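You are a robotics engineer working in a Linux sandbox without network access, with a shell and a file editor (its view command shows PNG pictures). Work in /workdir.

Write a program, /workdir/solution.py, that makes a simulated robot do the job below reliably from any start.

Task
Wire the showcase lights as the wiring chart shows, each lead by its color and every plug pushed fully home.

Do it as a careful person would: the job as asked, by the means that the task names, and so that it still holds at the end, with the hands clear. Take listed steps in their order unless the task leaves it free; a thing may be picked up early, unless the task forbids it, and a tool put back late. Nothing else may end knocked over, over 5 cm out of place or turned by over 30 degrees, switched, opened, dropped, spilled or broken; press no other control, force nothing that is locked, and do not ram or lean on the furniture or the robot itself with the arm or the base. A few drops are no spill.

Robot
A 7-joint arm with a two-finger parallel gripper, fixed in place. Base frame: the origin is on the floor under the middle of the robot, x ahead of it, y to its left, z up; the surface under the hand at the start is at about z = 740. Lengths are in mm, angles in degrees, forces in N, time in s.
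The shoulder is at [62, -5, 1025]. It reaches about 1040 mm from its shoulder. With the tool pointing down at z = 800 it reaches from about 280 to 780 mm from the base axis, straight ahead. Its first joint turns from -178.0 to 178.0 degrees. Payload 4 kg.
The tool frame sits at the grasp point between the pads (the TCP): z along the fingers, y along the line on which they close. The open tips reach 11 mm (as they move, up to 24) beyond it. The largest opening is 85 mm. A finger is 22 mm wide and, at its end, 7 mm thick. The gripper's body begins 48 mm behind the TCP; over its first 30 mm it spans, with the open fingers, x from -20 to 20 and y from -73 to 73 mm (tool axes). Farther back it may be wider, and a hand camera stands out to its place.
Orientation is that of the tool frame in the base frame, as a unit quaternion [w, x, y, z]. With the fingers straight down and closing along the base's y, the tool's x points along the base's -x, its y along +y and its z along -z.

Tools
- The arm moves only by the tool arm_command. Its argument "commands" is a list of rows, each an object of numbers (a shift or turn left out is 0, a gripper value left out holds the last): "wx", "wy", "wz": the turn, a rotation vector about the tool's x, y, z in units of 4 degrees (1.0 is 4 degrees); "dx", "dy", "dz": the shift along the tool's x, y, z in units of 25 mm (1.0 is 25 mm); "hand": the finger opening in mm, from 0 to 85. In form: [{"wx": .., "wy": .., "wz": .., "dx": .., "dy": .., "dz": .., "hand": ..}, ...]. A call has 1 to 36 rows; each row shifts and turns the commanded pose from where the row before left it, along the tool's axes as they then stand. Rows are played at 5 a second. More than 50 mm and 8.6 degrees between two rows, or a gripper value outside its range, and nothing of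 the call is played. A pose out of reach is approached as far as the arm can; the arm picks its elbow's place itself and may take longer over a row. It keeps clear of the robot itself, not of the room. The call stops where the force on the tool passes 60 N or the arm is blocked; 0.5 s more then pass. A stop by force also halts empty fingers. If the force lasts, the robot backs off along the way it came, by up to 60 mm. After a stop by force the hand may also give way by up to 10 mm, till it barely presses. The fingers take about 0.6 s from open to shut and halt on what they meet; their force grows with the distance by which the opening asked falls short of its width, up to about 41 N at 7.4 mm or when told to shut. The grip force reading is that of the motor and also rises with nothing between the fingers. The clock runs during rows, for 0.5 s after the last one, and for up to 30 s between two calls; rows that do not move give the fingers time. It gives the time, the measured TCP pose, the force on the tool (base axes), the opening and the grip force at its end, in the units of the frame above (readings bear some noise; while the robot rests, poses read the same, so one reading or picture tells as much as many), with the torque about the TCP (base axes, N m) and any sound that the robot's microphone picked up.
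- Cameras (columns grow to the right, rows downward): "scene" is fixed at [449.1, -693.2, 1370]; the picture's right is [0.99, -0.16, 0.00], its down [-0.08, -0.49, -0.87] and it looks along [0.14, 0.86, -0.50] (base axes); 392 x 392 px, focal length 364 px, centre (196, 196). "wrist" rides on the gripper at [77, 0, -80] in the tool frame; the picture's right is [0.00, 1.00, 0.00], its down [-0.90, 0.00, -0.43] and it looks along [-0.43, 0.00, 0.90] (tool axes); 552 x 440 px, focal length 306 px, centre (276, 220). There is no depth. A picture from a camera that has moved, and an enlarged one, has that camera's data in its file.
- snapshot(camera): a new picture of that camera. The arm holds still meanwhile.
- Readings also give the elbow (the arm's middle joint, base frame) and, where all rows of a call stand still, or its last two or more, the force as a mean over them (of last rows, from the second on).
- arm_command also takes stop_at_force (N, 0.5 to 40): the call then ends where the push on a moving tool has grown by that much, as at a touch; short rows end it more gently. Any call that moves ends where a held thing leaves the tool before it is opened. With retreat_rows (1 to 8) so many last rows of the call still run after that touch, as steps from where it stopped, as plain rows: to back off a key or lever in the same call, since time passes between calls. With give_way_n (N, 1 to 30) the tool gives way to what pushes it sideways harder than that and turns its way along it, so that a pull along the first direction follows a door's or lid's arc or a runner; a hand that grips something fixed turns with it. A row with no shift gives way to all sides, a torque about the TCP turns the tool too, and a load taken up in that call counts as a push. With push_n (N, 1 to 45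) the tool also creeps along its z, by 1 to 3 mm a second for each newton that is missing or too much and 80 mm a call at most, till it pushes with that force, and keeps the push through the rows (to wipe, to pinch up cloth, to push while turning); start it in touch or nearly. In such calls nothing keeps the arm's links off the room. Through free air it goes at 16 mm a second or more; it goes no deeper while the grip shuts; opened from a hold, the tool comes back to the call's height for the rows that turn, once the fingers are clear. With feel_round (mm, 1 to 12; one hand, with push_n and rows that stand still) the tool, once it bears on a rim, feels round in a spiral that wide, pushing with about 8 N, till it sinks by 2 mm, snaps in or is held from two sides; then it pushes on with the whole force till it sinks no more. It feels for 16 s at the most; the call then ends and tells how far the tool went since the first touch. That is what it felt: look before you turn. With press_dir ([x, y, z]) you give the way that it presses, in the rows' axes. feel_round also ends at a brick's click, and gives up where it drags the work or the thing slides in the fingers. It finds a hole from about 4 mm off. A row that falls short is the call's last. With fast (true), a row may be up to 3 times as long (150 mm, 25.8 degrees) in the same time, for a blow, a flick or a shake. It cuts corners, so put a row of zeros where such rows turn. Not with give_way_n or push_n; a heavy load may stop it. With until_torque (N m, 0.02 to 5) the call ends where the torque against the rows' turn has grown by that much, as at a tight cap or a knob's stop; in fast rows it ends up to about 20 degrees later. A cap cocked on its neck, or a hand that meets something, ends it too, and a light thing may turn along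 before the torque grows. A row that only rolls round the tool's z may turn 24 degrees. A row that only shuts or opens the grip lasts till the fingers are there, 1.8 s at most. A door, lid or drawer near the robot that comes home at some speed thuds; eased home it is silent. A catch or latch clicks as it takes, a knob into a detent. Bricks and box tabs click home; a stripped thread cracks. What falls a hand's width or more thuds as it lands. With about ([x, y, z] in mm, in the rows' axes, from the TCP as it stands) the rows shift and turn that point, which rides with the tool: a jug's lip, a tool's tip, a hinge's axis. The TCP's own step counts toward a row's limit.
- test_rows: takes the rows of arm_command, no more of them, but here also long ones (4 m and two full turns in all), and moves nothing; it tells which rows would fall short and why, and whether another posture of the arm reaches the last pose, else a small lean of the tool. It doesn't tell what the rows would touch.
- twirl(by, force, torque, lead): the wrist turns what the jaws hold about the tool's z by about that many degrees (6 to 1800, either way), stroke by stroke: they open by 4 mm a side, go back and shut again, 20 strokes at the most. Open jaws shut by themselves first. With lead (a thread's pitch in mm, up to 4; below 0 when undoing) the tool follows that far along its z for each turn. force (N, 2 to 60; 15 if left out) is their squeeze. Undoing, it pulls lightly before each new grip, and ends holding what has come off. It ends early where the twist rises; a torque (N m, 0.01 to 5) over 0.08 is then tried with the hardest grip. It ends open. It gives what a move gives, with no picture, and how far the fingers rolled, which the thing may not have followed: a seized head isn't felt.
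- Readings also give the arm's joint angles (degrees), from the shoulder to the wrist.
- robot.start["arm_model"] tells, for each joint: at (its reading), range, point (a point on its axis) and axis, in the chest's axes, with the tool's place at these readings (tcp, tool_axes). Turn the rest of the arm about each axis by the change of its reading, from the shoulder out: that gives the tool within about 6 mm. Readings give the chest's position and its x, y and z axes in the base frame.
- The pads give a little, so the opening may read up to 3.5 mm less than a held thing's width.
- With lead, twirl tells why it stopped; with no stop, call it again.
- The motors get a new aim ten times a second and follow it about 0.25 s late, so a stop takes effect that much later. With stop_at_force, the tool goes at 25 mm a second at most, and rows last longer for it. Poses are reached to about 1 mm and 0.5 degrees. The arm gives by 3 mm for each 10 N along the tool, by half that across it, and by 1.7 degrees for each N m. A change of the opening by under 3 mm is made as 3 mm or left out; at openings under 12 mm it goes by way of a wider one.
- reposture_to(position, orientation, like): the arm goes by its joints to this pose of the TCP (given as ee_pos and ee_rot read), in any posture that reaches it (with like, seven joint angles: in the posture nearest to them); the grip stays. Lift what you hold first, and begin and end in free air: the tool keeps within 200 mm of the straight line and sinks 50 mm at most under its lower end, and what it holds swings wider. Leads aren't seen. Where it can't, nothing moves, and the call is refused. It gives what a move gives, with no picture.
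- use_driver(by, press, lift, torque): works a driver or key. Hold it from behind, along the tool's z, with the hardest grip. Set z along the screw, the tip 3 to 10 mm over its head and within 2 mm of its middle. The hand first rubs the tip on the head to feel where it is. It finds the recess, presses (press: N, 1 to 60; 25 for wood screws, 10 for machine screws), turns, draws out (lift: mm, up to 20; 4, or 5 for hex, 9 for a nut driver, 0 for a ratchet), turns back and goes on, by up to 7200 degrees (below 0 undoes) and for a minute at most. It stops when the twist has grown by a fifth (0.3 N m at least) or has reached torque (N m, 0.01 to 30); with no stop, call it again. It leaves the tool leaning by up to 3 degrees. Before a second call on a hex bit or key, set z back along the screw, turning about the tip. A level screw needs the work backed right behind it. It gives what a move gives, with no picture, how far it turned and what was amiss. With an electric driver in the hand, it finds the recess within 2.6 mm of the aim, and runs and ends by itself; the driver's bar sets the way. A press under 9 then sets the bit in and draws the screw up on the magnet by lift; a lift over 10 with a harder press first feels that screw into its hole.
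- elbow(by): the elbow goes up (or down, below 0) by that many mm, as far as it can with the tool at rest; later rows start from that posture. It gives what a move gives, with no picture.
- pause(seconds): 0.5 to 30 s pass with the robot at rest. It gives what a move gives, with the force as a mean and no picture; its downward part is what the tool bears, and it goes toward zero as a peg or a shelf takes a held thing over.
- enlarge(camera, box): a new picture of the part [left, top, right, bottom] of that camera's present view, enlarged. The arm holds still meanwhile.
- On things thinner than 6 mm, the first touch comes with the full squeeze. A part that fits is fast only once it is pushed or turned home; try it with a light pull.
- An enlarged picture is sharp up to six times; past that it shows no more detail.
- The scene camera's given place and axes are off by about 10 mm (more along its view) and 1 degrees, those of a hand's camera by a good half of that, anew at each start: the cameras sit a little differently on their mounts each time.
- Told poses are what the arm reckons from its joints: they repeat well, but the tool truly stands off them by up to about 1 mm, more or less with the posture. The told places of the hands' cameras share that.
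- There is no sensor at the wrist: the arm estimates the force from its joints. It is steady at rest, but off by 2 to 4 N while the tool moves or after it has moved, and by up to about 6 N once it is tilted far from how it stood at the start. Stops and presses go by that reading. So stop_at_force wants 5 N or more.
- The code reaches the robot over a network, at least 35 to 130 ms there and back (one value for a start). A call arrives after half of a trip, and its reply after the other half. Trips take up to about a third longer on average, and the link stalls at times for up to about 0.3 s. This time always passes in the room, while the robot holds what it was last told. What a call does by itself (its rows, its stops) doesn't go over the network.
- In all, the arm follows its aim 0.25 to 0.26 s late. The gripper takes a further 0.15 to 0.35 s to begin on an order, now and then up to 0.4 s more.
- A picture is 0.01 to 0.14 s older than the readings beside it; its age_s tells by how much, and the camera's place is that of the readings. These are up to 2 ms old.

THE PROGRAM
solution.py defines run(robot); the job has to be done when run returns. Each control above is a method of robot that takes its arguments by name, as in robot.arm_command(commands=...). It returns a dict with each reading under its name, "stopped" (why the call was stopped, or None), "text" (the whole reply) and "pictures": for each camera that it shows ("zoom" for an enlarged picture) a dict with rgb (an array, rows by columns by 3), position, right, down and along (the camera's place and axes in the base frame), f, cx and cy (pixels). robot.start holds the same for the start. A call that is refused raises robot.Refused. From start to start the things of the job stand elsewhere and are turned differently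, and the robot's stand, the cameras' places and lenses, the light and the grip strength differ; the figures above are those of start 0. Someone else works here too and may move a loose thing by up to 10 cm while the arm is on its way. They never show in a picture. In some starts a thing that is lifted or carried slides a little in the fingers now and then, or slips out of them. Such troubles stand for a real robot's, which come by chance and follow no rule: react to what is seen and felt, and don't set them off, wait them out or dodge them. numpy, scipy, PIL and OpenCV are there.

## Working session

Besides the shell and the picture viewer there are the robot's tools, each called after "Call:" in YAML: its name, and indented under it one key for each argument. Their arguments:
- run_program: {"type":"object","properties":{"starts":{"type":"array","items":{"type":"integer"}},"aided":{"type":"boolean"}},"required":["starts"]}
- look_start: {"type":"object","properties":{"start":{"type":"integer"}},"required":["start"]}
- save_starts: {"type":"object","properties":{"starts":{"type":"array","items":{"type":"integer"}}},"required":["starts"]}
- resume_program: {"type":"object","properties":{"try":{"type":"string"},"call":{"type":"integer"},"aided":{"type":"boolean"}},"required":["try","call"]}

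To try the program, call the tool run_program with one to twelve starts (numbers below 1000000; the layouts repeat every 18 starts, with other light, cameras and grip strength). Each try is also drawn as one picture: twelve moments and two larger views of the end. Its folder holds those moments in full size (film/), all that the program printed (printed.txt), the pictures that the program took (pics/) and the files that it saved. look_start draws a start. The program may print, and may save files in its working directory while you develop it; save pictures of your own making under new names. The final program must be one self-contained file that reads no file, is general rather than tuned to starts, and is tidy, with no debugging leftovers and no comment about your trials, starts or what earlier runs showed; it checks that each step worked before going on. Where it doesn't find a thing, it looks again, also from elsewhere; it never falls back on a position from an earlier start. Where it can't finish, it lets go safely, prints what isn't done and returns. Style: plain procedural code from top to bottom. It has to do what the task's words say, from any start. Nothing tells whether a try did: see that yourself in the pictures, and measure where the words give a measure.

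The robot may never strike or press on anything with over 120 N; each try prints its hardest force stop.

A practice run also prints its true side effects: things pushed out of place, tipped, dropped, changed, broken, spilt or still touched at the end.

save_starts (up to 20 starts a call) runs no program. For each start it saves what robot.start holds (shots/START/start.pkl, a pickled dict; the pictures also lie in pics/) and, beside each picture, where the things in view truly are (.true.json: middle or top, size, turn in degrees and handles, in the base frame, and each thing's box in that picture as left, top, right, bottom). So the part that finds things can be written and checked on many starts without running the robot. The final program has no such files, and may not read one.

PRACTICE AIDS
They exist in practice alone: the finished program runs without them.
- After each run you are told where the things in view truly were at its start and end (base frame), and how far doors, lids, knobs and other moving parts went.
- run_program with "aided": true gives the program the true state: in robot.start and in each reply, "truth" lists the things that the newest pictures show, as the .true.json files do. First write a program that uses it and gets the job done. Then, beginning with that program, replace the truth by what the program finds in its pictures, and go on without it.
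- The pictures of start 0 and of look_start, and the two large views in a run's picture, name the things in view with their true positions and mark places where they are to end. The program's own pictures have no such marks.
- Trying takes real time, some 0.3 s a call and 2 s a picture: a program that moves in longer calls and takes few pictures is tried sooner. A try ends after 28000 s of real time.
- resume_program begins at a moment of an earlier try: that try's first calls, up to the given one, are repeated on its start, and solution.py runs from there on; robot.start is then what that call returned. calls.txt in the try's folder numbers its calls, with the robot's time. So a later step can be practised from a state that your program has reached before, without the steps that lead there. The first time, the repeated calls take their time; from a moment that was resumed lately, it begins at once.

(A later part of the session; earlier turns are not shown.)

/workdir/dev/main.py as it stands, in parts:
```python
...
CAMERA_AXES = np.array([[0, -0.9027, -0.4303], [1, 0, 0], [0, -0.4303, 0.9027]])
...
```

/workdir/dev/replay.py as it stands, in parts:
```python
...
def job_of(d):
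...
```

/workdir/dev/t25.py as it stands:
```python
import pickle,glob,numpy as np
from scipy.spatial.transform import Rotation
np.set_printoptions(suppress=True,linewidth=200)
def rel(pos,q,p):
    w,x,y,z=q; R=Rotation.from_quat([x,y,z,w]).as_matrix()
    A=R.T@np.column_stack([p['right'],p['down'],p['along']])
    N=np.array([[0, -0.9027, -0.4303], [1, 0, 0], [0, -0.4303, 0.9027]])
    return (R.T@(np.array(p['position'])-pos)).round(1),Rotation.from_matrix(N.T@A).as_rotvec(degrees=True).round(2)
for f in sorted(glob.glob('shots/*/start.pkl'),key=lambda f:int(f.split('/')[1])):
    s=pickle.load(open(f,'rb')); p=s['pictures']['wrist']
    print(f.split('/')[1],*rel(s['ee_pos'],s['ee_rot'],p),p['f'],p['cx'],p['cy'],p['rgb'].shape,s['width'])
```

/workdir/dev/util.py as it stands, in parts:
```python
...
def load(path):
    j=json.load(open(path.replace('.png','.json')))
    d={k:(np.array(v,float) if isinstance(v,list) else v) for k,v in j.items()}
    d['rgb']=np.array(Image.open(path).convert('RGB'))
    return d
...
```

```bash
cd /workdir; python3 dev/t25.py; cat dev/replay.py dev/t22.py dev/wrap.py dev/solution_dev.py dev/clean.py dev/sm.py; ls runs/031 runs/031/* | head -60
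```

```text
0 [ 77.4   0.3 -81.6] [0.02 0.01 0.13] 305.8 276.0 220.0 (440, 552, 3) 85.2
1 [ 75.9  -0.1 -82. ] [0.01 0.06 0.04] 305.8 276.0 220.0 (440, 552, 3) 85.2
2 [ 77.   -0.8 -81.9] [-0.01 -0.02  0.03] 305.8 276.0 220.0 (440, 552, 3) 85.2
3 [ 76.6   0.3 -81.3] [-0.08 -0.01 -0.03] 305.8 276.0 220.0 (440, 552, 3) 85.1
4 [ 76.1  -0.3 -81.8] [ 0.02  0.01 -0.04] 305.8 276.0 220.0 (440, 552, 3) 85.1
5 [ 77.6   0.7 -81.9] [0.   0.03 0.18] 305.8 276.0 220.0 (440, 552, 3) 85.3
6 [ 77.4   0.8 -81.5] [ 0.02 -0.1   0.05] 305.8 276.0 220.0 (440, 552, 3) 85.3
7 [ 76.1   0.4 -81.7] [ 0.02 -0.    0.07] 305.8 276.0 220.0 (440, 552, 3) 85.3
8 [ 77.2   0.9 -81.5] [-0.02 -0.09  0.1 ] 305.8 276.0 220.0 (440, 552, 3) 85.2
9 [ 76.9   0.5 -82. ] [0.01 0.04 0.  ] 305.8 276.0 220.0 (440, 552, 3) 85.0
10 [ 76.6   0.5 -81.5] [ 0.02 -0.07  0.03] 305.8 276.0 220.0 (440, 552, 3) 85.2
11 [ 76.3   0.7 -81.5] [-0.05  0.04 -0.15] 305.8 276.0 220.0 (440, 552, 3) 85.1
12 [ 77.8   0.2 -81.7] [0.02 0.01 0.01] 305.8 276.0 220.0 (440, 552, 3) 85.1
13 [ 76.6  -0.6 -81.2] [-0.04 -0.09 -0.07] 305.8 276.0 220.0 (440, 552, 3) 85.3
14 [ 77.1   0.6 -81.3] [-0.04 -0.09 -0.03] 305.8 276.0 220.0 (440, 552, 3) 85.1
15 [ 77.5   0.4 -81.7] [-0.05 -0.02 -0.03] 305.8 276.0 220.0 (440, 552, 3) 85.1
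16 [ 76.1  -0.2 -81. ] [-0.07 -0.01 -0.03] 305.8 276.0 220.0 (440, 552, 3) 85.1
17 [ 76.2  -0.2 -81.4] [ 0.09  0.01 -0.07] 305.8 276.0 220.0 (440, 552, 3) 85.3
100 [ 76.2   0.  -81.6] [-0.03 -0.05 -0.12] 305.8 276.0 220.0 (440, 552, 3) 85.3
101 [ 77.3  -0.6 -81.8] [ 0.12 -0.02 -0.04] 305.8 276.0 220.0 (440, 552, 3) 85.3
102 [ 76.2   0.2 -81. ] [-0.03 -0.    0.02] 305.8 276.0 220.0 (440, 552, 3) 85.1
103 [ 76.6  -0.6 -81.3] [ 0.07 -0.06 -0.01] 305.8 276.0 220.0 (440, 552, 3) 85.0
104 [ 77.3  -0.6 -81.3] [ 0.09 -0.01 -0.03] 305.8 276.0 220.0 (440, 552, 3) 85.1
105 [ 77.6   0.5 -81.1] [-0.03 -0.01  0.02] 305.8 276.0 220.0 (440, 552, 3) 85.2
106 [ 77.6   0.4 -81.7] [-0.03  0.07 -0.03] 305.8 276.0 220.0 (440, 552, 3) 85.2
107 [ 77.1   0.5 -81.5] [0.05 0.04 0.11] 305.8 276.0 220.0 (440, 552, 3) 85.1
108 [ 76.3  -0.5 -81.4] [ 0.06  0.04 -0.07] 305.8 276.0 220.0 (440, 552, 3) 85.2
109 [ 77.6   0.7 -81.4] [-0.01 -0.02  0.03] 305.8 276.0 220.0 (440, 552, 3) 85.2
110 [ 76.9  -0.5 -81.8] [-0.03 -0.02 -0.02] 305.8 276.0 220.0 (440, 552, 3) 85.2
111 [ 76.4   0.7 -81.3] [-0.05 -0.01  0.01] 305.8 276.0 220.0 (440, 552, 3) 85.2
112 [ 77.8   0.5 -81.9] [ 0.11 -0.04  0.02] 305.8 276.0 220.0 (440, 552, 3) 85.3
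113 [ 76.4  -0.6 -81.3] [ 0.1   0.02 -0.03] 305.8 276.0 220.0 (440, 552, 3) 85.2
114 [ 76.3  -0.6 -81.7] [-0.07  0.07 -0.04] 305.8 276.0 220.0 (440, 552, 3) 85.1
115 [ 77.6   0.4 -81.8] [ 0.02 -0.04 -0.08] 305.8 276.0 220.0 (440, 552, 3) 85.3
116 [ 76.7  -0.6 -81.5] [ 0.05 -0.13  0.05] 305.8 276.0 220.0 (440, 552, 3) 85.2
117 [ 77.9  -0.2 -81.1] [-0.09  0.03 -0.08] 305.8 276.0 220.0 (440, 552, 3) 85.1
118 [ 76.4  -0.3 -81. ] [-0.05  0.07 -0.07] 305.8 276.0 220.0 (440, 552, 3) 85.0
119 [ 76.6   0.8 -81.7] [-0.06 -0.04 -0.02] 305.8 276.0 220.0 (440, 552, 3) 85.2
212 [ 77.3   0.5 -81.1] [0.01 0.05 0.01] 305.8 276.0 220.0 (440, 552, 3) 85.3
1011 [ 76.5  -0.2 -81.5] [ 0.2  -0.03 -0.06] 305.8 276.0 220.0 (440, 552, 3) 85.2
3012 [ 76.   -0.8 -79.6] [0.02 0.01 0.01] 305.8 276.0 220.0 (440, 552, 3) 85.1
3013 [ 84.7  -0.2 -77.9] [-0.05 -0.05  0.05] 305.8 276.0 220.0 (440, 552, 3) 85.2
3014 [ 77.6   0.7 -81.6] [-0.06 -0.01 -0.06] 305.8 276.0 220.0 (440, 552, 3) 85.2
"""rebuild the job of a clean run from its saved pictures"""
import sys,glob,re,pickle,os; sys.path.insert(0,'/workdir/dev')
from util import *
import main as m
from types import SimpleNamespace
m.print=lambda *a,**k:None; m.dump=lambda job:None
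def pics(d):
    L=[l.split() for l in open(f'/workdir/runs/{d}/calls.txt') if re.match(r'\d',l)]
    idx=[int(l[0]) for l in L if l[3] in('snapshot','enlarge')]
    fs=[f for f in sorted(glob.glob(f'/workdir/runs/{d}/pics/*.png'),key=lambda f:int(f.split('/')[-1].split('_')[0])) if '/000_' not in f]
    return dict(zip(idx,fs))
def job_of(d):
    P=pics(d); cache=f'/workdir/runs/{d}/job.pkl'
    if os.path.exists(cache): job=SimpleNamespace(**pickle.load(open(cache,'rb')))
    else:
        job=SimpleNamespace(reading={'width':85.0,'clock':0},socket_sd=1.0,plugged={},depths={},last_seen={},tried=[],shoulder=np.array([62.,-5,1025]),mount=np.zeros(6))
        job.sockets={n:np.array([s[0],0.,0]) for n,s in m.SOCKETS.items()}
        _,job.row=m.search_row(m.add_row_features(m.view_of(load(f'/workdir/runs/{d}/pics/000_scene.png'))))
        it=iter(list(P.values())[:8]); mv,ph=m.move,m.photo
        m.move=lambda *a,**k:True; m.photo=lambda job:load(next(it)); m.survey(job); m.move,m.photo=mv,ph
        pickle.dump(vars(job),open(cache,'wb'))
    job.robot=SimpleNamespace(truth=None)
    return job,P
def view(job,P,call,width=85): return m.with_maps(job,load(P[call]),width)
from replay import *
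import builtins
m.print=builtins.print
d='031_start3013'
if os.path.exists(f'/workdir/runs/{d}/job.pkl'): os.remove(f'/workdir/runs/{d}/job.pkl')
job,P=job_of(d); print(job.row,job.mount)
print({k:v.round(1).tolist() for k,v in job.sockets.items()})
print([ (load(P[k])['f'],load(P[k])['cx'],load(P[k])['cy']) for k in list(P)[:1]])
for k in list(P)[:8]: print(k,load(P[k])['position'],load(P[k]).get('age_s'))
import sys,pickle,builtins,traceback,time
import numpy as np
sys.path.insert(0,'/workdir/dev')
np.set_printoptions(suppress=True,linewidth=200)
class Rec:
    def __init__(s,robot):
        s._r=robot; s.start=robot.start; s.Refused=robot.Refused; s.calls=[]; s.truth=robot.start.get('truth')
    def __getattr__(s,name):
        f=getattr(s._r,name)
        def g(**kw):
            r=f(**kw)
            if 'truth' in r: s.truth=r['truth']
            k={a:b for a,b in r.items() if a!='pictures'}
            k['pictures']={n:{a:b for a,b in p.items() if a!='rgb'} for n,p in r.get('pictures',{}).items()}
            s.calls.append((name,kw,k))
            return r
        return g
def run_logged(mod,robot):
    rec=Rec(robot)
    f=open('log.txt','a')
    def p(*a,**k):
        builtins.print(f'[{len(rec.calls)}]',*a,file=f); f.flush()
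    mod.print=p
    t=time.time()
    try: mod.run(rec)
    except Exception:
        p(traceback.format_exc()); print('CRASH',traceback.format_exc()[-600:])
    p('real time',round(time.time()-t))
    pickle.dump(rec.calls,open('calls.pkl','wb'))
import sys
sys.path.insert(0,'/workdir/dev')
import wrap, main
def run(robot):
    wrap.run_logged(main,robot)
"""dev/main.py -> dev/final.py without the debugging lines"""
import re
s=open('/workdir/dev/main.py').read()
def rep(a,b):
    global s
    assert s.count(a)==1,(s.count(a),a); s=s.replace(a,b)
for fn in ('dump','truth_near','vs_truth','true_hold','extra'):
    s,n=re.subn(r'^def %s\(.*?\n(?=\n*(?:def |# ---))\n*'%fn,'',s,flags=re.S|re.M); assert n==1,fn
s=''.join(l for l in s.splitlines(True) if not re.match(r"\s*(print\('|job\.dbg|dump\(job\)|held\.view =|free = \[fit|row0 =)",l))
rep('job.robot.Refused as e:','job.robot.Refused:')
rep('job.mount[:3], q = ','job.mount[:3] = ')
rep('job.mount[:3], _ = ','job.mount[:3] = ')
rep('    return shift, contrast.mean(1).max() / np.median(image[:200])\n','    return shift\n')
rep('    s, job.row = polish_row(views, job.row, 66','    _, job.row = polish_row(views, job.row, 66')
rep('    s, job.row = polish_row(views, job.row, 6,','    _, job.row = polish_row(views, job.row, 6,')
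rep('x[7:37] / job.socket_sd','x[7:37]')
rep('socket_sd=1.0, ','')
rep(", job.reading['clock'])",")")
s=re.sub(r'\n{4,}','\n\n\n',s)
open('/workdir/dev/final.py','w').write(s)
import sys,glob,re
for d in sorted(glob.glob(f'runs/{sys.argv[1]}*'),key=lambda d:int(d.split('start')[1].split('_')[0])):
    L=open(d+'/log.txt').read().split('\n'); print('#',d)
    for l in L:
        w=l.split()
        if len(w)<2: continue
        k=w[1]; show=True
        if k in('before','posture','straight','coarse','home','fit'): show=False
        elif k=='==': show='-v' in sys.argv
        elif k=='hover': show='covered True' in l or 'fits False' in l or ('-v' in sys.argv)
        elif k=='grip': show=not re.search(r'\] 1[23]\.\d ',l) or not l.endswith('None')
        elif k=='held': show='True' in l or abs(float(re.search(r'\] (-?[\d.]+) \d+ ',l).group(1)))>2.6
        elif k=='carried': show=abs(float(w[2]))>0.7 or float(w[4])<.35 
        elif k=='pushed': show='snap' not in l or 'feel' in l
        elif k in('row','real','dev','All'): show=False
        elif k=='seated':
            m=re.search(r'\[\s*(-?[\d.]+).*?\] (\d+) ([\d.]+)',l[5:]); show=float(m.group(1))<-.3 or 'top 117' not in l
        elif k in('at','cord','dragged'): show=k=='dragged' and not l.endswith('None') or (k=='at' and not l.endswith('None')) or (k=='cord' and not 1<float(w[3])<8)
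        if show: print(l[:int(200)])ls: cannot access 'runs/031': No such file or directory
ls: cannot access 'runs/031/*': No such file or directory
```

```bash
cd /workdir; ls runs | tail -20; head -30 runs/031_start3013/calls.txt | cut -c1-250; cat runs/031_start3013/pics/001_*.json; cat > dev/t26.py <<'E'
import pickle,glob,sys,numpy as np
from scipy.spatial.transform import Rotation
np.set_printoptions(suppress=True,linewidth=200)
N=np.array([[0, -0.9027, -0.4303], [1, 0, 0], [0, -0.4303, 0.9027]])
def rel(pos,q,p):
    w,x,y,z=q; R=Rotation.from_quat([x,y,z,w]).as_matrix()
    A=R.T@np.column_stack([p['right'],p['down'],p['along']])
    return np.r_[(R.T@(np.array(p['position'])-pos)),Rotation.from_matrix(N.T@A).as_rotvec(degrees=True)]
for f in sorted(glob.glob(f'runs/{sys.argv[1]}*/calls.pkl')):
    C=pickle.load(open(f,'rb'))
    V=np.array([rel(r['ee_pos'],r['ee_rot'],r['pictures']['wrist']) for n,k,r in C if 'wrist' in r['pictures'] and 'ee_pos' in r])
    print(f,len(V),V.mean(0).round(2),V.std(0).round(2),V[:8].mean(0).round(2))
E
python3 dev/t26.py 030; python3 dev/t26.py 02 | head -40
```

```text
030_start2000
030_start2001
030_start2002
030_start2005
030_start2007
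030_start2010
030_start2011
030_start2018
031_start3006
031_start3007
031_start3008
031_start3009
031_start3010
031_start3011
031_start3012
031_start3013
031_start3014
031_start3015
031_start3016
031_start3017
1 3.2 s arm_command
2 18.7 s reposture_to
3 21.1 s arm_command
4 31.4 s reposture_to
5 33.9 s arm_command
6 35.9 s arm_command
7 35.9 s snapshot
8 38.7 s arm_command
9 38.8 s snapshot
10 40.4 s arm_command
11 40.5 s snapshot
12 42.9 s arm_command
13 43.0 s snapshot
14 44.8 s arm_command
15 44.9 s snapshot
16 47.0 s arm_command
17 47.1 s snapshot
18 49.1 s arm_command
19 49.2 s snapshot
20 51.0 s arm_command
21 51.1 s snapshot
22 57.8 s arm_command
23 57.8 s snapshot
24 63.5 s arm_command
25 63.6 s snapshot
26 66.6 s arm_command
27 66.7 s snapshot
28 69.2 s arm_command
29 71.1 s arm_command
30 72.2 s arm_command
runs/030_start2000/calls.pkl 0 nan nan nan
runs/030_start2001/calls.pkl 0 nan nan nan
runs/030_start2002/calls.pkl 0 nan nan nan
runs/030_start2005/calls.pkl 0 nan nan nan
runs/030_start2007/calls.pkl 0 nan nan nan
runs/030_start2010/calls.pkl 0 nan nan nan
runs/030_start2011/calls.pkl 0 nan nan nan
runs/030_start2018/calls.pkl 0 nan nan nan
runs/020_start202/calls.pkl 0 nan nan nan
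runs/021_start36/calls.pkl 0 nan nan nan
runs/021_start37/calls.pkl 0 nan nan nan
runs/021_start38/calls.pkl 0 nan nan nan
runs/021_start39/calls.pkl 0 nan nan nan
runs/021_start40/calls.pkl 0 nan nan nan
runs/021_start41/calls.pkl 0 nan nan nan
runs/021_start45/calls.pkl 0 nan nan nan
runs/021_start46/calls.pkl 0 nan nan nan
runs/021_start48/calls.pkl 0 nan nan nan
runs/021_start50/calls.pkl 0 nan nan nan
runs/022_start37/calls.pkl 0 nan nan nan
runs/022_start39/calls.pkl 0 nan nan nan
runs/022_start42/calls.pkl 0 nan nan nan
runs/022_start43/calls.pkl 0 nan nan nan
runs/022_start44/calls.pkl 0 nan nan nan
runs/022_start47/calls.pkl 0 nan nan nan
runs/022_start49/calls.pkl 0 nan nan nan
runs/022_start51/calls.pkl 0 nan nan nan
runs/024_start1011/calls.pkl 0 nan nan nan
runs/025_start1006/calls.pkl 0 nan nan nan
runs/025_start1011/calls.pkl 0 nan nan nan
runs/025_start1012/calls.pkl 0 nan nan nan
runs/025_start1015/calls.pkl 0 nan nan nan
runs/025_start212/calls.pkl 0 nan nan nan
runs/025_start33/calls.pkl 0 nan nan nan
runs/026_start1012/calls.pkl 0 nan nan nan
runs/027_start1011/calls.pkl 0 nan nan nan
runs/027_start1012/calls.pkl 0 nan nan nan
runs/027_start1013/calls.pkl 0 nan nan nan
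runs/027_start1014/calls.pkl 0 nan nan nan
runs/027_start1016/calls.pkl 0 nan nan nan
runs/027_start1017/calls.pkl 0 nan nan nan
runs/027_start1018/calls.pkl 0 nan nan nan
runs/027_start212/calls.pkl 0 nan nan nancat: 'runs/031_start3013/pics/001_*.json': No such file or directory
/workdir/dev/t26.py:12: RuntimeWarning: Mean of empty slice.
  print(f,len(V),V.mean(0).round(2),V.std(0).round(2),V[:8].mean(0).round(2))
numpy/_core/_methods.py:144: RuntimeWarning: invalid value encountered in scalar divide
  ret = ret.dtype.type(ret / rcount)
numpy/_core/_methods.py:222: RuntimeWarning: Degrees of freedom <= 0 for slice
  ret = _var(a, axis=axis, dtype=dtype, out=out, ddof=ddof,
numpy/_core/_methods.py:180: RuntimeWarning: invalid value encountered in divide
  arrmean = um.true_divide(arrmean, div, out=arrmean,
numpy/_core/_methods.py:214: RuntimeWarning: invalid value encountered in scalar divide
  ret = ret.dtype.type(ret / rcount)
/workdir/dev/t26.py:12: RuntimeWarning: Mean of empty slice.
  print(f,len(V),V.mean(0).round(2),V.std(0).round(2),V[:8].mean(0).round(2))
numpy/_core/_methods.py:144: RuntimeWarning: invalid value encountered in scalar divide
  ret = ret.dtype.type(ret / rcount)
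numpy/_core/_methods.py:222: RuntimeWarning: Degrees of freedom <= 0 for slice
  ret = _var(a, axis=axis, dtype=dtype, out=out, ddof=ddof,
numpy/_core/_methods.py:180: RuntimeWarning: invalid value encountered in divide
  arrmean = um.true_divide(arrmean, div, out=arrmean,
numpy/_core/_methods.py:214: RuntimeWarning: invalid value encountered in scalar divide
  ret = ret.dtype.type(ret / rcount)
```

```bash
cd /workdir; python3 - <<'E'
import pickle
C=pickle.load(open('runs/030_start2000/calls.pkl','rb'))
for n,k,r in C[4:9]: print(n,{a:(b if a not in('truth',) else '...') for a,b in r.items()})
s=pickle.load(open('shots/3013/start.pkl','rb'))
print({a:b for a,b in s.items() if a not in('pictures','truth')})
print({n:{a:b for a,b in p.items() if a!='rgb'} for n,p in s['pictures'].items()})
E
ls runs/031_start3013/pics | head -12; cat runs/031_start3013/pics/*2_wrist.json | head -c 700
```

```text
arm_command {'stopped': None, 'text': "clock: 34.5\nee_pos: [480.1, 204.5, 1042.4]\nee_rot: [0.003, -0.378, 0.926, 0.001]\nft_force: [-1.5, 1.3, 0.6]\nmean force: [-1.57, 1.19, 1.16]\nmoment: [-0.18, 0.0, 0.16]\nwidth: 85.2\nfinger_force: 0.0\njoint angles: [52.5, 24.9, 41.6, 80.6, 163.4, -80.4, 33.6]\nelbow: [176.1, 139.0, 1405.0]\njoints allow a turn about the tool's z of: [240.0, -150.0]\nchest position: [-0.1, 0.0, 1024.9]\nchest axes: [[1.0, 0.0, 0.0], [0.0, 1.0, 0.0], [0.0, 0.0, 1.0]]", 'clock': 34.5, 'ee_pos': [480.1, 204.5, 1042.4], 'ee_rot': [0.003, -0.378, 0.926, 0.001], 'ft_force': [-1.5, 1.3, 0.6], 'mean force': [-1.57, 1.19, 1.16], 'moment': [-0.18, 0.0, 0.16], 'width': 85.2, 'finger_force': 0.0, 'joint angles': [52.5, 24.9, 41.6, 80.6, 163.4, -80.4, 33.6], 'elbow': [176.1, 139.0, 1405.0], "joints allow a turn about the tool's z of": [240.0, -150.0], 'chest position':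 [-0.1, 0.0, 1024.9], 'chest axes': [[1.0, 0.0, 0.0], [0.0, 1.0, 0.0], [0.0, 0.0, 1.0]], 'truth': '...', 'pictures': {}}
arm_command {'stopped': None, 'text': "clock: 36.5\nee_pos: [537.4, 120.8, 972.1]\nee_rot: [0.117, -0.383, 0.915, 0.05]\nft_force: [-1.9, 0.9, 0.9]\nmean force: [-1.17, 0.77, 0.65]\nmoment: [-0.35, -0.3, 0.1]\nwidth: 85.2\nfinger_force: 0.0\njoint angles: [35.6, 23.2, 37.9, 98.0, 150.4, -56.0, 59.4]\nelbow: [202.0, 92.9, 1410.1]\njoints allow a turn about the tool's z of: [260.0, -130.0]\nchest position: [-0.1, 0.0, 1024.9]\nchest axes: [[1.0, 0.0, 0.0], [0.0, 1.0, 0.0], [0.0, 0.0, 1.0]]", 'clock': 36.5, 'ee_pos': [537.4, 120.8, 972.1], 'ee_rot': [0.117, -0.383, 0.915, 0.05], 'ft_force': [-1.9, 0.9, 0.9], 'mean force': [-1.17, 0.77, 0.65], 'moment': [-0.35, -0.3, 0.1], 'width': 85.2, 'finger_force': 0.0, 'joint angles': [35.6, 23.2, 37.9, 98.0, 150.4, -56.0, 59.4], 'elbow': [202.0, 92.9, 1410.1], "joints allow a turn about the tool's z of": [260.0, -130.0], 'chest position': [-0.1, 0.0, 1024.9], 'chest axes': [[1.0, 0.0, 0.0], [0.0, 1.0, 0.0], [0.0, 0.0, 1.0]], 'truth': '...', 'pictures': {}}
snapshot {'stopped': None, 'text': 'taken', 'taken': '', 'truth': '...', 'pictures': {'wrist': {'position': array([ 470.2,   53.6, 1031.5]), 'right': array([-0.7118,  0.7024,  0.0009]), 'down': array([0.5374, 0.5437, 0.6447]), 'along': array([ 0.4523,  0.4594, -0.7645]), 'f': 305.8, 'cx': 276.0, 'cy': 220.0, 'age_s': 0.035}}}
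arm_command {'stopped': None, 'text': "clock: 39.3\nee_pos: [742.0, -0.2, 902.2]\nee_rot: [0.163, -0.377, 0.909, 0.068]\nft_force: [-0.1, 0.1, -0.6]\nmean force: [-0.72, 0.13, -0.45]\nmoment: [0.05, -0.1, 0.13]\nwidth: 85.2\nfinger_force: 0.1\njoint angles: [6.2, 50.6, 30.1, 62.5, 135.6, -65.6, 74.0]\nelbow: [386.0, 29.1, 1290.0]\njoints allow a turn about the tool's z of: [260.0, -120.0]\nchest position: [-0.1, 0.0, 1024.9]\nchest axes: [[1.0, 0.0, 0.0], [0.0, 1.0, 0.0], [0.0, 0.0, 1.0]]", 'clock': 39.3, 'ee_pos': [742.0, -0.2, 902.2], 'ee_rot': [0.163, -0.377, 0.909, 0.068], 'ft_force': [-0.1, 0.1, -0.6], 'mean force': [-0.72, 0.13, -0.45], 'moment': [0.05, -0.1, 0.13], 'width': 85.2, 'finger_force': 0.1, 'joint angles': [6.2, 50.6, 30.1, 62.5, 135.6, -65.6, 74.0], 'elbow': [386.0, 29.1, 1290.0], "joints allow a turn about the tool's z of": [260.0, -120.0], 'chest position': [-0.1, 0.0, 1024.9], 'chest axes': [[1.0, 0.0, 0.0], [0.0, 1.0, 0.0], [0.0, 0.0, 1.0]], 'truth': '...', 'pictures': {}}
snapshot {'stopped': None, 'text': 'taken', 'taken': '', 'truth': '...', 'pictures': {'wrist': {'position': array([670.7, -70.2, 951.8]), 'right': array([-0.7074,  0.7068, -0.0008]), 'down': array([0.4927, 0.4938, 0.7165]), 'along': array([ 0.5067,  0.5064, -0.6976]), 'f': 305.8, 'cx': 276.0, 'cy': 220.0, 'age_s': 0.046}}}
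{'stopped': None, 'text': 'clock: 0.0\nee_pos: [494.1, 128.3, 1053.8]\nee_rot: [0.0, 0.0, 1.0, 0.0]\nft_force: [0.0, 0.0, 0.0]\nmoment: [0.0, 0.0, 0.0]\nwidth: 85.2\nfinger_force: 0.0\njoint angles: [-12.8, 26.3, -46.5, 79.4, 19.0, 82.2, 146.8]\nelbow: [235.9, -47.9, 1404.1]\nchest position: [0.1, -0.1, 1024.7]\nchest axes: [[1.0, 0.0, 0.0], [0.0, 1.0, 0.0], [0.0, 0.0, 1.0]]', 'clock': 0.0, 'ee_pos': [494.1, 128.3, 1053.8], 'ee_rot': [0.0, 0.0, 1.0, 0.0], 'ft_force': [0.0, 0.0, 0.0], 'moment': [0.0, 0.0, 0.0], 'width': 85.2, 'finger_force': 0.0, 'joint angles': [-12.8, 26.3, -46.5, 79.4, 19.0, 82.2, 146.8], 'elbow': [235.9, -47.9, 1404.1], 'chest position': [0.1, -0.1, 1024.7], 'chest axes': [[1.0, 0.0, 0.0], [0.0, 1.0, 0.0], [0.0, 0.0, 1.0]], 'arm_model': {'at': [-12.79, 26.34, -46.45, 79.41, 18.99, 82.19, 146.78], 'range': [[-175.0, 175.0], [-126.0, 126.0], [-175.0, 175.0], [2.0, 145.0], [-175.0, 175.0], [-117.0, 117.0], [-175.0, 175.0]], 'point': [[60.0, 0.0, -128.4], [58.8, -5.2, 0.0], [148.4, -32.1, 188.5], [236.4, -47.6, 379.1], [406.1, 70.6, 352.9], [493.8, 128.2, 338.5], [493.9, 128.3, 171.1]], 'axis': [[0.0, 0.0, 1.0], [0.2214, 0.9752, 0.0], [-0.4326, 0.0982, -0.8962], [-0.4809, 0.8157, 0.3215], [-0.8292, -0.5423, 0.1357], [-0.5475, 0.8368, -0.0008], [-0.0006, 0.0006, 1.0]], 'slides': [False, False, False, False, False, False, False], 'tcp': [493.9, 128.2, 29.0], 'tool_axes': [[-1.0, 0.0004, -0.0006], [0.0004, 1.0, -0.0006], [0.0006, -0.0006, -1.0]]}}
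{'scene': {'position': array([ 684.2, -425.7, 1612.8]), 'right': array([0.9832, 0.1827, 0.    ]), 'down': array([ 0.1473, -0.7926, -0.5916]), 'along': array([-0.1081,  0.5817, -0.8062]), 'f': 386.8, 'cx': 196.0, 'cy': 196.0, 'age_s': 0.074}, 'wrist': {'position': array([ 409.4,  128.1, 1131.7]), 'right': array([ 1.2e-03,  1.0e+00, -3.0e-04]), 'down': array([ 9.023e-01, -9.000e-04,  4.310e-01]), 'along': array([ 4.310e-01, -8.000e-04, -9.023e-01]), 'f': 305.8, 'cx': 276.0, 'cy': 220.0, 'age_s': 0.023}}
000_scene.json
000_scene.png
000_wrist.json
000_wrist.png
009_wrist.json
009_wrist.png
012_wrist.json
012_wrist.png
014_wrist.json
014_wrist.png
016_wrist.json
016_wrist.png
{"position": [717.1, -151.9, 945.7], "right": [-0.7244, 0.6893, 0.0051], "down": [0.4837, 0.503, 0.7163], "along": [0.4912, 0.5213, -0.6978], "f": 305.8, "cx": 276.0, "cy": 220.0, "age_s": 0.023}{"position": [405.5, 207.2, 1055.2], "right": [-0.7067, 0.7075, -0.0003], "down": [0.6392, 0.6388, 0.4284], "along": [0.3032, 0.3026, -0.9036], "f": 305.8, "cx": 276.0, "cy": 220.0, "age_s": 0.023}{"position": [411.0, 109.2, 1004.5], "right": [-0.7069, 0.7074, -0.0026], "down": [0.6384, 0.6395, 0.4283], "along": [0.3046, 0.3011, -0.9037], "f": 305.8, "cx": 276.0, "cy": 220.0, "age_s": 0.023}{"position": [456.7, 155.2, 898.3], "right": [-0.7071, 0.7071, -0.0032], "down": [0.6366, 0.6386, 0.4324], "alo
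```

```bash
cd /workdir; cat > dev/t26.py <<'E'
import pickle,glob,sys,os,numpy as np
from scipy.spatial.transform import Rotation
np.set_printoptions(suppress=True,linewidth=200)
N=np.array([[0, -0.9027, -0.4303], [1, 0, 0], [0, -0.4303, 0.9027]])
def rel(pos,q,p):
    w,x,y,z=q; R=Rotation.from_quat([x,y,z,w]).as_matrix()
    A=R.T@np.column_stack([p['right'],p['down'],p['along']])
    return np.r_[(R.T@(np.array(p['position'])-pos)),Rotation.from_matrix(N.T@A).as_rotvec(degrees=True)]
for f in sorted(glob.glob(f'runs/{sys.argv[1]}*/calls.pkl')):
    C=pickle.load(open(f,'rb')); V=[]; last=None
    for n,k,r in C:
        if 'ee_pos' in r: last=r
        if 'wrist' in r['pictures'] and last: V.append(rel(last['ee_pos'],last['ee_rot'],r['pictures']['wrist']))
    V=np.array(V)
    st=f.split('start')[1].split('/')[0]; s0=''
    if os.path.exists(f'shots/{st}/start.pkl'):
        s=pickle.load(open(f'shots/{st}/start.pkl','rb')); s0=rel(s['ee_pos'],s['ee_rot'],s['pictures']['wrist']).round(2)
    if len(V)>8: print(f[5:-10],len(V),V.mean(0).round(2),V.std(0).round(2),V[:8].mean(0).round(2),s0)
E
python3 dev/t26.py 030; python3 dev/t26.py 027; python3 dev/t26.py 01 | head -30
```

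```text
030_start2000 72 [ 76.92   0.54 -81.29   0.    -0.03   0.02] [0.26 0.23 0.19 0.04 0.05 0.04] [ 76.66   0.62 -81.22  -0.01  -0.03   0.01] 
030_start2001 57 [ 77.15  -0.59 -81.39  -0.02  -0.02  -0.03] [0.29 0.23 0.2  0.06 0.05 0.05] [ 76.81  -0.61 -81.38  -0.04  -0.    -0.02] 
030_start2002 91 [ 76.71  -0.82 -81.68   0.02   0.01  -0.01] [0.34 0.22 0.18 0.05 0.05 0.04] [ 76.17  -0.84 -81.59   0.04   0.06   0.  ] 
030_start2005 66 [ 77.06   0.51 -81.19  -0.06   0.02   0.  ] [0.26 0.28 0.18 0.04 0.06 0.05] [ 76.76   0.52 -81.23  -0.08   0.04   0.04] 
030_start2007 63 [ 76.99   0.66 -81.63   0.07  -0.03  -0.13] [0.34 0.25 0.18 0.05 0.06 0.05] [ 76.48   0.72 -81.59   0.09   0.01  -0.13] 
030_start2010 92 [ 76.95  -0.64 -81.39  -0.04  -0.05   0.04] [0.32 0.22 0.18 0.04 0.04 0.05] [ 76.63  -0.63 -81.39  -0.03  -0.07   0.02] 
030_start2011 63 [ 75.92  -0.03 -81.84   0.1   -0.09  -0.07] [0.28 0.36 0.23 0.06 0.06 0.06] [ 75.44  -0.04 -81.55   0.1   -0.06  -0.12] 
030_start2018 65 [ 77.6   -0.19 -81.76   0.01   0.07   0.07] [0.3  0.29 0.15 0.05 0.05 0.04] [ 77.2   -0.15 -81.81  -0.01   0.06   0.11] 
027_start1011 49 [ 76.9   -0.67 -81.19   0.04   0.06  -0.01] [0.3  0.25 0.21 0.04 0.06 0.05] [ 76.47  -0.71 -81.02   0.04   0.06   0.01] [ 76.45  -0.25 -81.51   0.2   -0.03  -0.06]
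027_start1012 69 [ 77.29  -0.64 -81.63  -0.02   0.     0.04] [0.33 0.28 0.21 0.05 0.05 0.05] [ 76.62  -0.66 -81.62  -0.    -0.01   0.05] 
027_start1013 51 [ 77.38   0.32 -81.39  -0.03   0.08  -0.09] [0.3  0.25 0.17 0.04 0.04 0.05] [ 76.91   0.33 -81.47  -0.02   0.11  -0.07] 
027_start1014 54 [ 77.32   0.24 -81.24  -0.06  -0.08  -0.03] [0.23 0.26 0.23 0.05 0.05 0.05] [ 77.03   0.27 -81.39  -0.1   -0.07  -0.07] 
027_start1016 53 [ 76.32   0.14 -81.13  -0.05  -0.     0.06] [0.27 0.23 0.22 0.04 0.04 0.05] [ 75.92   0.22 -80.84  -0.03  -0.02   0.06] 
027_start1017 53 [ 77.51   0.41 -81.99  -0.06  -0.05  -0.05] [0.36 0.29 0.19 0.05 0.04 0.04] [ 76.92   0.52 -82.1   -0.04  -0.05  -0.08] 
027_start1018 51 [ 77.35   0.32 -81.55   0.05  -0.04  -0.04] [0.33 0.25 0.16 0.05 0.05 0.05] [ 76.95   0.35 -81.6    0.06  -0.    -0.06] 
027_start212 53 [ 77.19   0.55 -81.31  -0.03   0.02   0.01] [0.3  0.19 0.19 0.04 0.05 0.04] [ 76.84   0.57 -81.37  -0.05   0.01  -0.01] [ 77.3    0.46 -81.1    0.01   0.05   0.01]
011_start1 36 [ 76.45  -0.85 -81.71  -0.03   0.01   0.03] [0.4  0.28 0.19 0.05 0.05 0.04] [ 75.94  -0.89 -81.62  -0.03   0.04   0.04] [ 75.9   -0.15 -82.     0.01   0.06   0.04]
011_start2 39 [ 77.24  -0.71 -81.9    0.02   0.    -0.  ] [0.42 0.25 0.22 0.05 0.05 0.05] [ 76.68  -0.66 -82.08   0.04   0.02   0.02] [ 77.    -0.8  -81.9   -0.01  -0.02   0.03]
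011_start3 36 [ 76.3   -0.21 -81.27   0.01  -0.01  -0.05] [0.29 0.26 0.2  0.05 0.04 0.05] [ 75.93  -0.3  -81.16   0.04   0.01  -0.06] [ 76.56   0.34 -81.35  -0.08  -0.01  -0.03]
011_start4 37 [ 76.37  -0.66 -81.53   0.    -0.06  -0.02] [0.39 0.23 0.21 0.05 0.05 0.04] [ 75.86  -0.68 -81.33   0.01  -0.06  -0.03] [ 76.14  -0.25 -81.75   0.02   0.01  -0.04]
011_start5 36 [ 77.48   0.41 -81.96   0.01   0.02   0.11] [0.38 0.3  0.15 0.05 0.04 0.03] [ 76.97   0.46 -82.02   0.01   0.01   0.11] [ 77.64   0.66 -81.86   0.     0.03   0.18]
011_start6 39 [ 76.5    0.69 -81.66   0.05  -0.09   0.02] [0.31 0.29 0.19 0.05 0.05 0.04] [ 76.13   0.74 -81.45   0.02  -0.11  -0.  ] [ 77.4    0.8  -81.5    0.02  -0.1    0.05]
012_start10 104 [ 76.24  -0.07 -81.23  -0.     0.     0.02] [0.22 0.26 0.19 0.04 0.05 0.05] [ 75.92  -0.01 -80.98   0.01  -0.02   0.03] [ 76.64   0.46 -81.45   0.02  -0.07   0.03]
012_start11 39 [ 76.16   0.19 -81.42   0.03   0.    -0.08] [0.27 0.24 0.18 0.05 0.05 0.05] [ 75.81   0.11 -81.27   0.04   0.05  -0.07] [ 76.3    0.75 -81.5   -0.05   0.04  -0.15]
012_start12 65 [ 77.26   0.6  -81.74  -0.    -0.02   0.03] [0.35 0.29 0.16 0.04 0.05 0.04] [ 76.73   0.59 -81.71   0.01  -0.02  -0.  ] [ 77.8    0.2  -81.7    0.02   0.01   0.01]
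012_start13 45 [ 77.23  -0.42 -81.2    0.03  -0.1   -0.05] [0.3  0.29 0.18 0.06 0.06 0.06] [ 76.93  -0.32 -81.23   0.05  -0.14  -0.08] [ 76.6   -0.6  -81.2   -0.04  -0.09  -0.07]
012_start14 58 [ 76.4    0.42 -81.2    0.05  -0.07  -0.09] [0.24 0.19 0.2  0.05 0.04 0.05] [ 76.02   0.33 -81.09   0.07  -0.04  -0.11] [ 77.1    0.6  -81.3   -0.04  -0.09  -0.03]
012_start15 39 [ 77.08   0.75 -81.84  -0.01  -0.03   0.01] [0.37 0.31 0.16 0.04 0.06 0.04] [ 76.7    0.75 -81.78  -0.03  -0.04   0.02] [ 77.5    0.4  -81.7   -0.05  -0.02  -0.03]
012_start16 44 [ 76.29  -0.21 -81.12   0.05  -0.06  -0.04] [0.26 0.25 0.19 0.05 0.04 0.05] [ 75.97  -0.3  -81.01   0.06  -0.03  -0.05] [ 76.06  -0.21 -81.05  -0.07  -0.01  -0.03]
012_start17 58 [ 76.4   -0.55 -81.52   0.06   0.06  -0.02] [0.33 0.25 0.23 0.05 0.05 0.05] [ 75.93  -0.49 -81.28   0.08   0.05   0.  ] [ 76.2   -0.2  -81.4    0.09   0.01  -0.07]
012_start18 36 [ 77.31   0.19 -81.22  -0.02   0.04   0.05] [0.22 0.24 0.16 0.04 0.05 0.06] [ 77.07   0.2  -81.25  -0.03   0.03   0.06] 
012_start7 36 [ 76.13  -0.2  -81.34  -0.01  -0.03   0.04] [0.31 0.26 0.24 0.05 0.04 0.05] [ 75.87  -0.24 -81.13  -0.04  -0.04   0.04] [ 76.1    0.4  -81.7    0.02  -0.     0.07]
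012_start8 40 [ 76.39   0.75 -81.86   0.02  -0.07   0.09] [0.33 0.23 0.2  0.05 0.05 0.05] [ 76.05   0.75 -81.69  -0.    -0.07   0.06] [ 77.2    0.9  -81.5   -0.02  -0.09   0.1 ]
012_start9 69 [ 76.15   0.37 -81.66  -0.04   0.01  -0.02] [0.24 0.27 0.2  0.04 0.05 0.05] [ 75.81   0.46 -81.33  -0.04  -0.04  -0.01] [ 76.94   0.51 -81.95   0.01   0.04   0.  ]
013_start10 42 [ 76.26  -0.09 -81.18  -0.    -0.01   0.01] [0.26 0.28 0.22 0.04 0.04 0.04] [ 75.96  -0.04 -80.95   0.     0.01   0.03] [ 76.64   0.46 -81.45   0.02  -0.07   0.03]
013_start12 66 [ 77.22   0.58 -81.72  -0.01  -0.01   0.01] [0.33 0.29 0.18 0.05 0.05 0.05] [ 76.75   0.54 -81.69  -0.02  -0.    -0.  ] [ 77.8    0.2  -81.7    0.02   0.01   0.01]
013_start14 45 [ 76.41   0.41 -81.24   0.04  -0.08  -0.09] [0.26 0.21 0.19 0.05 0.05 0.06] [ 76.08   0.41 -81.03   0.04  -0.05  -0.08] [ 77.1    0.6  -81.3   -0.04  -0.09  -0.03]
013_start16 44 [ 76.32  -0.18 -81.1    0.04  -0.05  -0.05] [0.25 0.28 0.22 0.06 0.07 0.05] [ 76.21  -0.18 -80.92   0.03  -0.03  -0.05] [ 76.06  -0.21 -81.05  -0.07  -0.01  -0.03]
013_start17 48 [ 76.3   -0.56 -81.46   0.06   0.06  -0.01] [0.32 0.28 0.23 0.05 0.04 0.04] [ 75.86  -0.57 -81.3    0.06   0.05   0.01] [ 76.2   -0.2  -81.4    0.09   0.01  -0.07]
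013_start9 44 [ 76.1    0.35 -81.68  -0.01   0.01  -0.03] [0.3  0.39 0.22 0.04 0.05 0.05] [ 75.7    0.43 -81.37  -0.02   0.01  -0.01] [ 76.94   0.51 -81.95   0.01   0.04   0.  ]
014_start15 35 [ 76.97   0.75 -81.75   0.    -0.03   0.02] [0.41 0.2  0.18 0.04 0.05 0.04] [ 76.43   0.73 -81.68   0.    -0.02   0.02] [ 77.5    0.4  -81.7   -0.05  -0.02  -0.03]
014_start3 32 [ 76.23  -0.21 -81.26   0.    -0.02  -0.05] [0.27 0.19 0.22 0.04 0.04 0.05] [ 75.9   -0.14 -81.05   0.02  -0.02  -0.06] [ 76.56   0.34 -81.35  -0.08  -0.01  -0.03]
016_start198 40 [ 77.26  -0.48 -81.65   0.01   0.03   0.03] [0.3  0.25 0.18 0.04 0.05 0.04] [ 76.91  -0.45 -81.69  -0.01   0.02   0.05] 
016_start199 42 [ 76.58  -0.55 -81.26   0.05   0.05   0.02] [0.27 0.22 0.19 0.05 0.05 0.05] [ 76.3   -0.61 -81.11   0.03   0.05   0.02] 
016_start200 43 [ 77.28   0.57 -81.77   0.06  -0.01  -0.04] [0.34 0.29 0.15 0.05 0.05 0.06] [ 76.81   0.5  -81.92   0.06   0.02  -0.05] 
016_start201 40 [ 77.4   -0.36 -81.58  -0.04  -0.     0.01] [0.28 0.25 0.18 0.04 0.05 0.05] [ 77.04  -0.25 -81.61  -0.05  -0.02   0.04] 
```

```bash
cd /workdir/dev; python3 - <<'E' 2>&1 | tail -30
from replay import *
import numpy as np
for s in range(3006,3018):
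    job,P=job_of(f'031_start{s}')
    print(s,job.row.round(1),(m.CAMERA_AXES@job.mount[:3]).round(1),job.mount[3:].round(2))
E
grep -h "held" ../runs/027_start1011/log.txt | head -5; grep -n "print('" main.py | cut -c1-220
```

```text
3006 [461.3 376.3 771.7  45. ] [-0.4  0.2 -2.2] [ 0.28 -0.02  0.41]
3007 [428.9 411.9 772.6  44.8] [ 1.1  2.7 -4.1] [-0.04  0.31 -0.72]
3008 [425.3 481.9 771.6  45. ] [-4.2 -0.3 -0.2] [-0.5  -0.19 -0.02]
3009 [355.8 481.6 772.1  45. ] [0.3 5.  4.4] [-0.31 -0.02 -0.05]
3010 [427.2 411.5 771.1  44.9] [-3.4 -1.9  0.7] [-0.03  0.09 -0.16]
3011 [ 5.426e+02  3.840e+01  7.703e+02 -1.000e-01] [-6.  -1.6 -3.9] [-0.16  0.41  0.3 ]
3012 [426.8 483.  770.5  45.1] [  7.1  -6.2 -10.4] [-0.03 -0.26  0.23]
3013 [492.8 408.  766.6  45. ] [-10.2   6.1   5.8] [-0.7  -0.67  0.11]
3014 [460.8 377.4 771.6  45.1] [ 4.8  3.8 -3.6] [-0.13 -0.09  0.52]
3015 [ 59.2 542.  772.4  90. ] [-7.5  6.1 10. ] [0.23 0.17 0.02]
3016 [462.  447.9 772.1  44.9] [-7.7  3.1  7.5] [ 0.54 -0.08  0.23]
3017 [388.9 447.7 772.   45.2] [ 1.3 -0.5 -2.6] [0.51 0.15 0.16]
[31] held [-0.8 -0.  18.9] -0.34 24 0.53 False ('true centre', [-1.6, -1.3, 19.8], 'tilt', 89, 'dyaw', 1)
[48] held [-1.1 -0.  19.8] -1.57 26 0.58 False ('true centre', [-2.6, -0.2, 20.8], 'tilt', 90, 'dyaw', 0)
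[67] held [-1.7  0.  19.3] 0.48 29 0.67 False ('true centre', [-1.0, -1.4, 20.2], 'tilt', 90, 'dyaw', 0)
[84] held [-1.6  0.  19.4] 0.66 24 0.56 False ('true centre', [-1.8, -1.3, 20.4], 'tilt', 90, 'dyaw', 0)
[103] held [-1.9 -0.  19.3] 0.67 29 0.69 False ('true centre', [-3.9, -0.7, 20.4], 'tilt', 91, 'dyaw', 0)
516:        print('refused', e)
518:    print('posture', job.reading['joint angles'], job.reading['clock'])
537:        print('straight', joints)
541:    print('home', job.reading['joint angles'], job.reading['clock'])
559:    print('coarse', row0.round(1), job.row.round(1), round(s, 2), job.mount.round(2), round(q, 2))
564:    print('fit', job.row.round(2), job.mount.round(2), list(counts.values()), np.round(job.dbg, 2), job.reading['clock'])
565:    print('dev', abs(np.array(list(job.sockets.values())) - [[s[0], 0, 0] for s in SOCKETS.values()]).max(0).round(1), 'dist', np.linalg.norm((to_base(job.row, list(job.sockets.values())) - job.shoulder)[:, :2], axis
578:        print('row', round(score, 2), job.row)
783:        print('not reached', extra(job.reading))
788:    print('grip', job.reading['ft_force'], job.reading['width'], job.reading['finger_force'], job.reading['joint angles'], job.reading['stopped'])
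794:        print('held', held.at.round(1), held.shift.round(2)[0], held.fitting, round(held.share, 2), covered(view, color, held), true_hold(job, color))
826:            print('not seen at hover')
828:        print('hover', color, to_row(job.row, plug.at).round(1), round(heading_of(job, plug.axes)), 'lean', int(lean[0]), int(lean[1]), 'share', round(plug.share, 2), 'covered', covered(view, color, plug), 'crowded',
839:        print('turning', round(heading_of(job, plug.axes)))
858:    print('slide', color, to_row(job.row, plug.at).round(), to_row(job.row, goal).round())
862:        print('on plug', (pose(job)[0] - position).round(1), job.reading['ft_force'], job.reading['stopped'])
864:        print('slid', to_row(job.row, pose(job)[0]).round(1), job.reading['ft_force'], extra(job.reading))
932:        print('no drag plan', seen is not None)
936:    print('drag', color, round(plan[0]), to_row(job.row, at).round(), round(heading), to_row(job.row, goal).round(), round(swing))
944:        print('at cord', (pose(job)[0] - position).round(1), job.reading['ft_force'], job.reading['stopped'])
947:            print('cord grip', job.reading['width'], job.reading['finger_force'])
951:                print('dragged', job.reading['width'], job.reading['ft_force'], job.reading['stopped'])
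982:                print('park', color, 'for', job.next_lead, to_row(job.row, plug.at)[:2].round(), round(heading_of(job, plug.axes)), 'riding', riding, 'gap', round(gap_to(job.course, plug.at, plug.axes)), 'cost', np.r
1003:    print('pushed', options, to_row(job.row, pose(job)[0]).round(1), (np.array(job.reading['ft_force']) @ turn('z', job.row[3] - 90)).round(1), job.reading['clock'], extra(job.reading))
1037:    print('carried', seen.shift.round(2)[0], seen.fitting, round(seen.share, 2), 'free', (free[1].shift - free[0].shift).round(1)[[0, 2, 4]], job.reading['width'], true_hold(job, color))
1043:        print('before', tip, ((pose(job)[0] - touch) @ turn('z', job.row[3] - 90)).round(1), 'touch', to_row(job.row, touch).round(1))
1069:    print('seated', name, plug.shift.round(2), plug.fitting, round(plug.share, 2), 'top', top, vs_truth(job, color, home.at, home.axes))
1081:    print('==', color, [(to_row(job.row, p.at)[:2].round().tolist(), round(heading_of(job, p.axes)), round(float(p.score), 2)) for p in plugs], job.reading['clock'])
1134:            print('pulled out', job.reading['width'], job.reading['ft_force'], extra(job.reading))
1145:    print('drift', [round(plugs[n].shift[0] - job.depths[n], 2) for n in job.plugged])
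1161:        print('amiss', amiss)
```

```bash
cd /workdir; cat > dev/t27.py <<'E'
import pickle,glob,sys,os,re,numpy as np
from scipy.spatial.transform import Rotation
np.set_printoptions(suppress=True,linewidth=200)
N=np.array([[0, -0.9027, -0.4303], [1, 0, 0], [0, -0.4303, 0.9027]])
def rel(pos,q,p):
    w,x,y,z=q; R=Rotation.from_quat([x,y,z,w]).as_matrix()
    A=R.T@np.column_stack([p['right'],p['down'],p['along']])
    return np.r_[(R.T@(np.array(p['position'])-pos)),Rotation.from_matrix(N.T@A).as_rotvec(degrees=True)]
T=[]
for pat in sys.argv[1:]:
  for f in sorted(glob.glob(f'runs/{pat}*/calls.pkl')):
    C=pickle.load(open(f,'rb')); V=[]; last=None
    for n,k,r in C:
        if 'ee_pos' in r: last=r
        if 'wrist' in r['pictures'] and last: V.append(rel(last['ee_pos'],last['ee_rot'],r['pictures']['wrist']))
    V=np.array(V)
    L=open(f[:-9]+'log.txt').read()
    sh=[float(x) for x in re.findall(r'held \[.*?\] (-?[\d.]+) \d+ ',L)]
    tc=[eval(x) for x in re.findall(r"held .*'true centre', (\[.*?\])",L)]
    pu=[[float(y) for y in x.split()] for x in re.findall(r'pushed \{\} \[(.*?)\]',L)]
    fo=[[float(y) for y in x.split()] for x in re.findall(r'pushed \{\} \[.*?\] \[(.*?)\]',L)]
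    if len(V)>20 and len(sh)>5 and len(tc)>5:
        T.append(np.r_[V.mean(0)[:3],np.median(sh),np.median(tc,0),np.median(fo,0)]); print(f[5:-10],T[-1].round(2))
T=np.array(T); print(np.corrcoef(T.T).round(2)[:3]); print(T.std(0).round(2),T.mean(0).round(2))
E
python3 dev/t27.py 021 022 025 027 030
```

```text
021_start36 [ 76.28  -0.26 -81.2   -0.24   0.6    0.15  19.1   -9.6  -24.     7.2 ]
021_start37 [ 77.43   0.43 -81.81   0.76  -1.45  -0.2   19.4   -2.7  -23.6    8.  ]
021_start38 [ 77.48   0.55 -81.95   1.01  -1.65   0.1   19.15  -1.2  -24.1    6.35]
021_start39 [ 76.31  -0.29 -81.42   0.5   -1.4   -0.4   15.6   -0.55 -23.8    7.6 ]
021_start40 [ 76.64  -0.51 -81.2    0.41  -0.1    0.2   19.2   -4.6  -23.3    6.45]
021_start41 [ 76.6   -0.51 -81.27   1.05  -0.3    0.3   19.    -4.   -23.8    4.7 ]
021_start45 [ 76.71   0.58 -81.38  -0.17  -0.3   -0.2   19.7   -7.9  -24.9    8.7 ]
021_start46 [ 77.53   0.29 -81.63   0.56  -0.8   -0.15  19.8   -6.4  -23.6    6.1 ]
021_start48 [ 76.38  -0.57 -81.54  -0.13  -0.2    0.1   20.    -6.6  -24.2    3.8 ]
021_start50 [ 77.06  -0.64 -81.41   0.53  -0.7    0.2   19.4   -6.4  -23.8    5.4 ]
022_start37 [ 77.51   0.37 -81.84   1.27  -1.4   -0.3   19.6   -3.9  -23.8    6.1 ]
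022_start39 [ 76.21  -0.17 -81.37   0.65  -0.4   -0.3   18.3   -2.6  -23.9    5.3 ]
022_start42 [ 77.05  -0.52 -81.18   0.55  -0.7    0.    19.6   -5.05 -24.55   5.6 ]
022_start43 [ 77.47  -0.45 -81.9    0.29  -0.3    0.1   20.2   -5.6  -24.1    6.6 ]
022_start44 [ 76.96  -0.87 -81.84   0.24  -0.3   -0.7   19.4   -7.2  -24.     7.6 ]
022_start47 [ 76.78  -0.77 -81.59   0.46  -0.7   -0.2   19.5   -2.6  -23.55   6.2 ]
022_start49 [ 76.06  -0.26 -81.66  -0.43   0.1    0.3   19.5   -3.9  -24.     4.6 ]
022_start51 [ 77.43   0.33 -81.45   0.93  -0.2    0.    19.1   -5.6  -24.4    6.8 ]
025_start1006 [ 76.28  -0.68 -81.57  -0.24   0.5    0.4   19.65  -7.1  -24.1    6.3 ]
025_start1011 [ 76.88  -0.63 -81.22   0.67  -2.2   -0.8   20.1   -4.7  -24.     5.4 ]
025_start1012 [ 77.21  -0.65 -81.64   1.05  -1.1    0.1   18.9   -6.4  -23.7    6.6 ]
025_start1015 [ 76.65   0.62 -81.46   0.44  -0.8    0.5   19.3   -6.2  -24.3    6.4 ]
025_start212 [ 77.11   0.53 -81.29   1.01  -0.15   0.75  19.95  -4.5  -23.6    5.7 ]
025_start33 [ 76.08   0.25 -81.48  -0.34  -0.1    0.2   19.3   -4.1  -23.8    5.5 ]
027_start1011 [ 76.9   -0.67 -81.19   0.66  -1.8   -1.    20.6   -1.8  -23.9    5.9 ]
027_start1012 [ 77.29  -0.64 -81.63   0.35  -0.6    0.    18.9   -6.5  -24.1    6.2 ]
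027_start1013 [ 77.38   0.32 -81.39   1.12  -2.05  -0.35  18.25  -3.5  -24.     6.4 ]
027_start1014 [ 77.32   0.24 -81.24   0.81  -0.8   -0.4   19.3   -3.4  -23.9    4.4 ]
027_start1016 [ 76.32   0.14 -81.13   0.44  -0.3    0.    19.6   -5.9  -23.6    5.5 ]
027_start1017 [ 77.51   0.41 -81.99   0.35  -1.8    0.3   20.    -4.8  -24.5    6.2 ]
027_start1018 [ 77.35   0.32 -81.55   0.79  -0.6   -0.1   18.75  -5.3  -23.8    6.8 ]
027_start212 [ 77.19   0.55 -81.31   0.84   0.2    0.75  20.35  -4.4  -23.9    5.8 ]
030_start2000 [ 76.92   0.54 -81.29   0.64  -0.3    0.05  18.9   -5.7  -23.3    6.7 ]
030_start2001 [ 77.15  -0.59 -81.39   0.56  -0.6   -0.1   19.    -3.9  -23.6    6.5 ]
030_start2002 [ 76.71  -0.82 -81.68   0.26   0.     0.15  18.4   -6.15 -23.65   4.7 ]
030_start2005 [ 77.06   0.51 -81.19   1.14  -0.75   0.5   20.45  -4.25 -24.     5.5 ]
030_start2007 [ 76.99   0.66 -81.63   0.64  -1.25  -0.4   18.75  -4.5  -23.6    5.7 ]
030_start2010 [ 76.95  -0.64 -81.39   0.5   -0.1    0.5   20.1   -5.5  -24.1    6.4 ]
030_start2011 [ 75.92  -0.03 -81.84  -0.38  -0.7    0.    18.8   -5.3  -23.7    4.9 ]
030_start2018 [ 77.6   -0.19 -81.76   1.    -0.85  -0.05  19.95  -6.3  -24.2    6.5 ]
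[[ 1.    0.25 -0.29  0.7  -0.44 -0.09  0.26  0.07 -0.11  0.28]
 [ 0.25  1.   -0.04  0.27 -0.17  0.21  0.04  0.14 -0.07  0.17]
 [-0.29 -0.04  1.    0.11  0.21  0.03  0.03 -0.01  0.11 -0.15]]
[0.47 0.5  0.24 0.45 0.66 0.37 0.82 1.8  0.32 0.97] [ 76.92  -0.09 -81.5    0.51  -0.66   0.    19.32  -4.92 -23.92   6.08]
```

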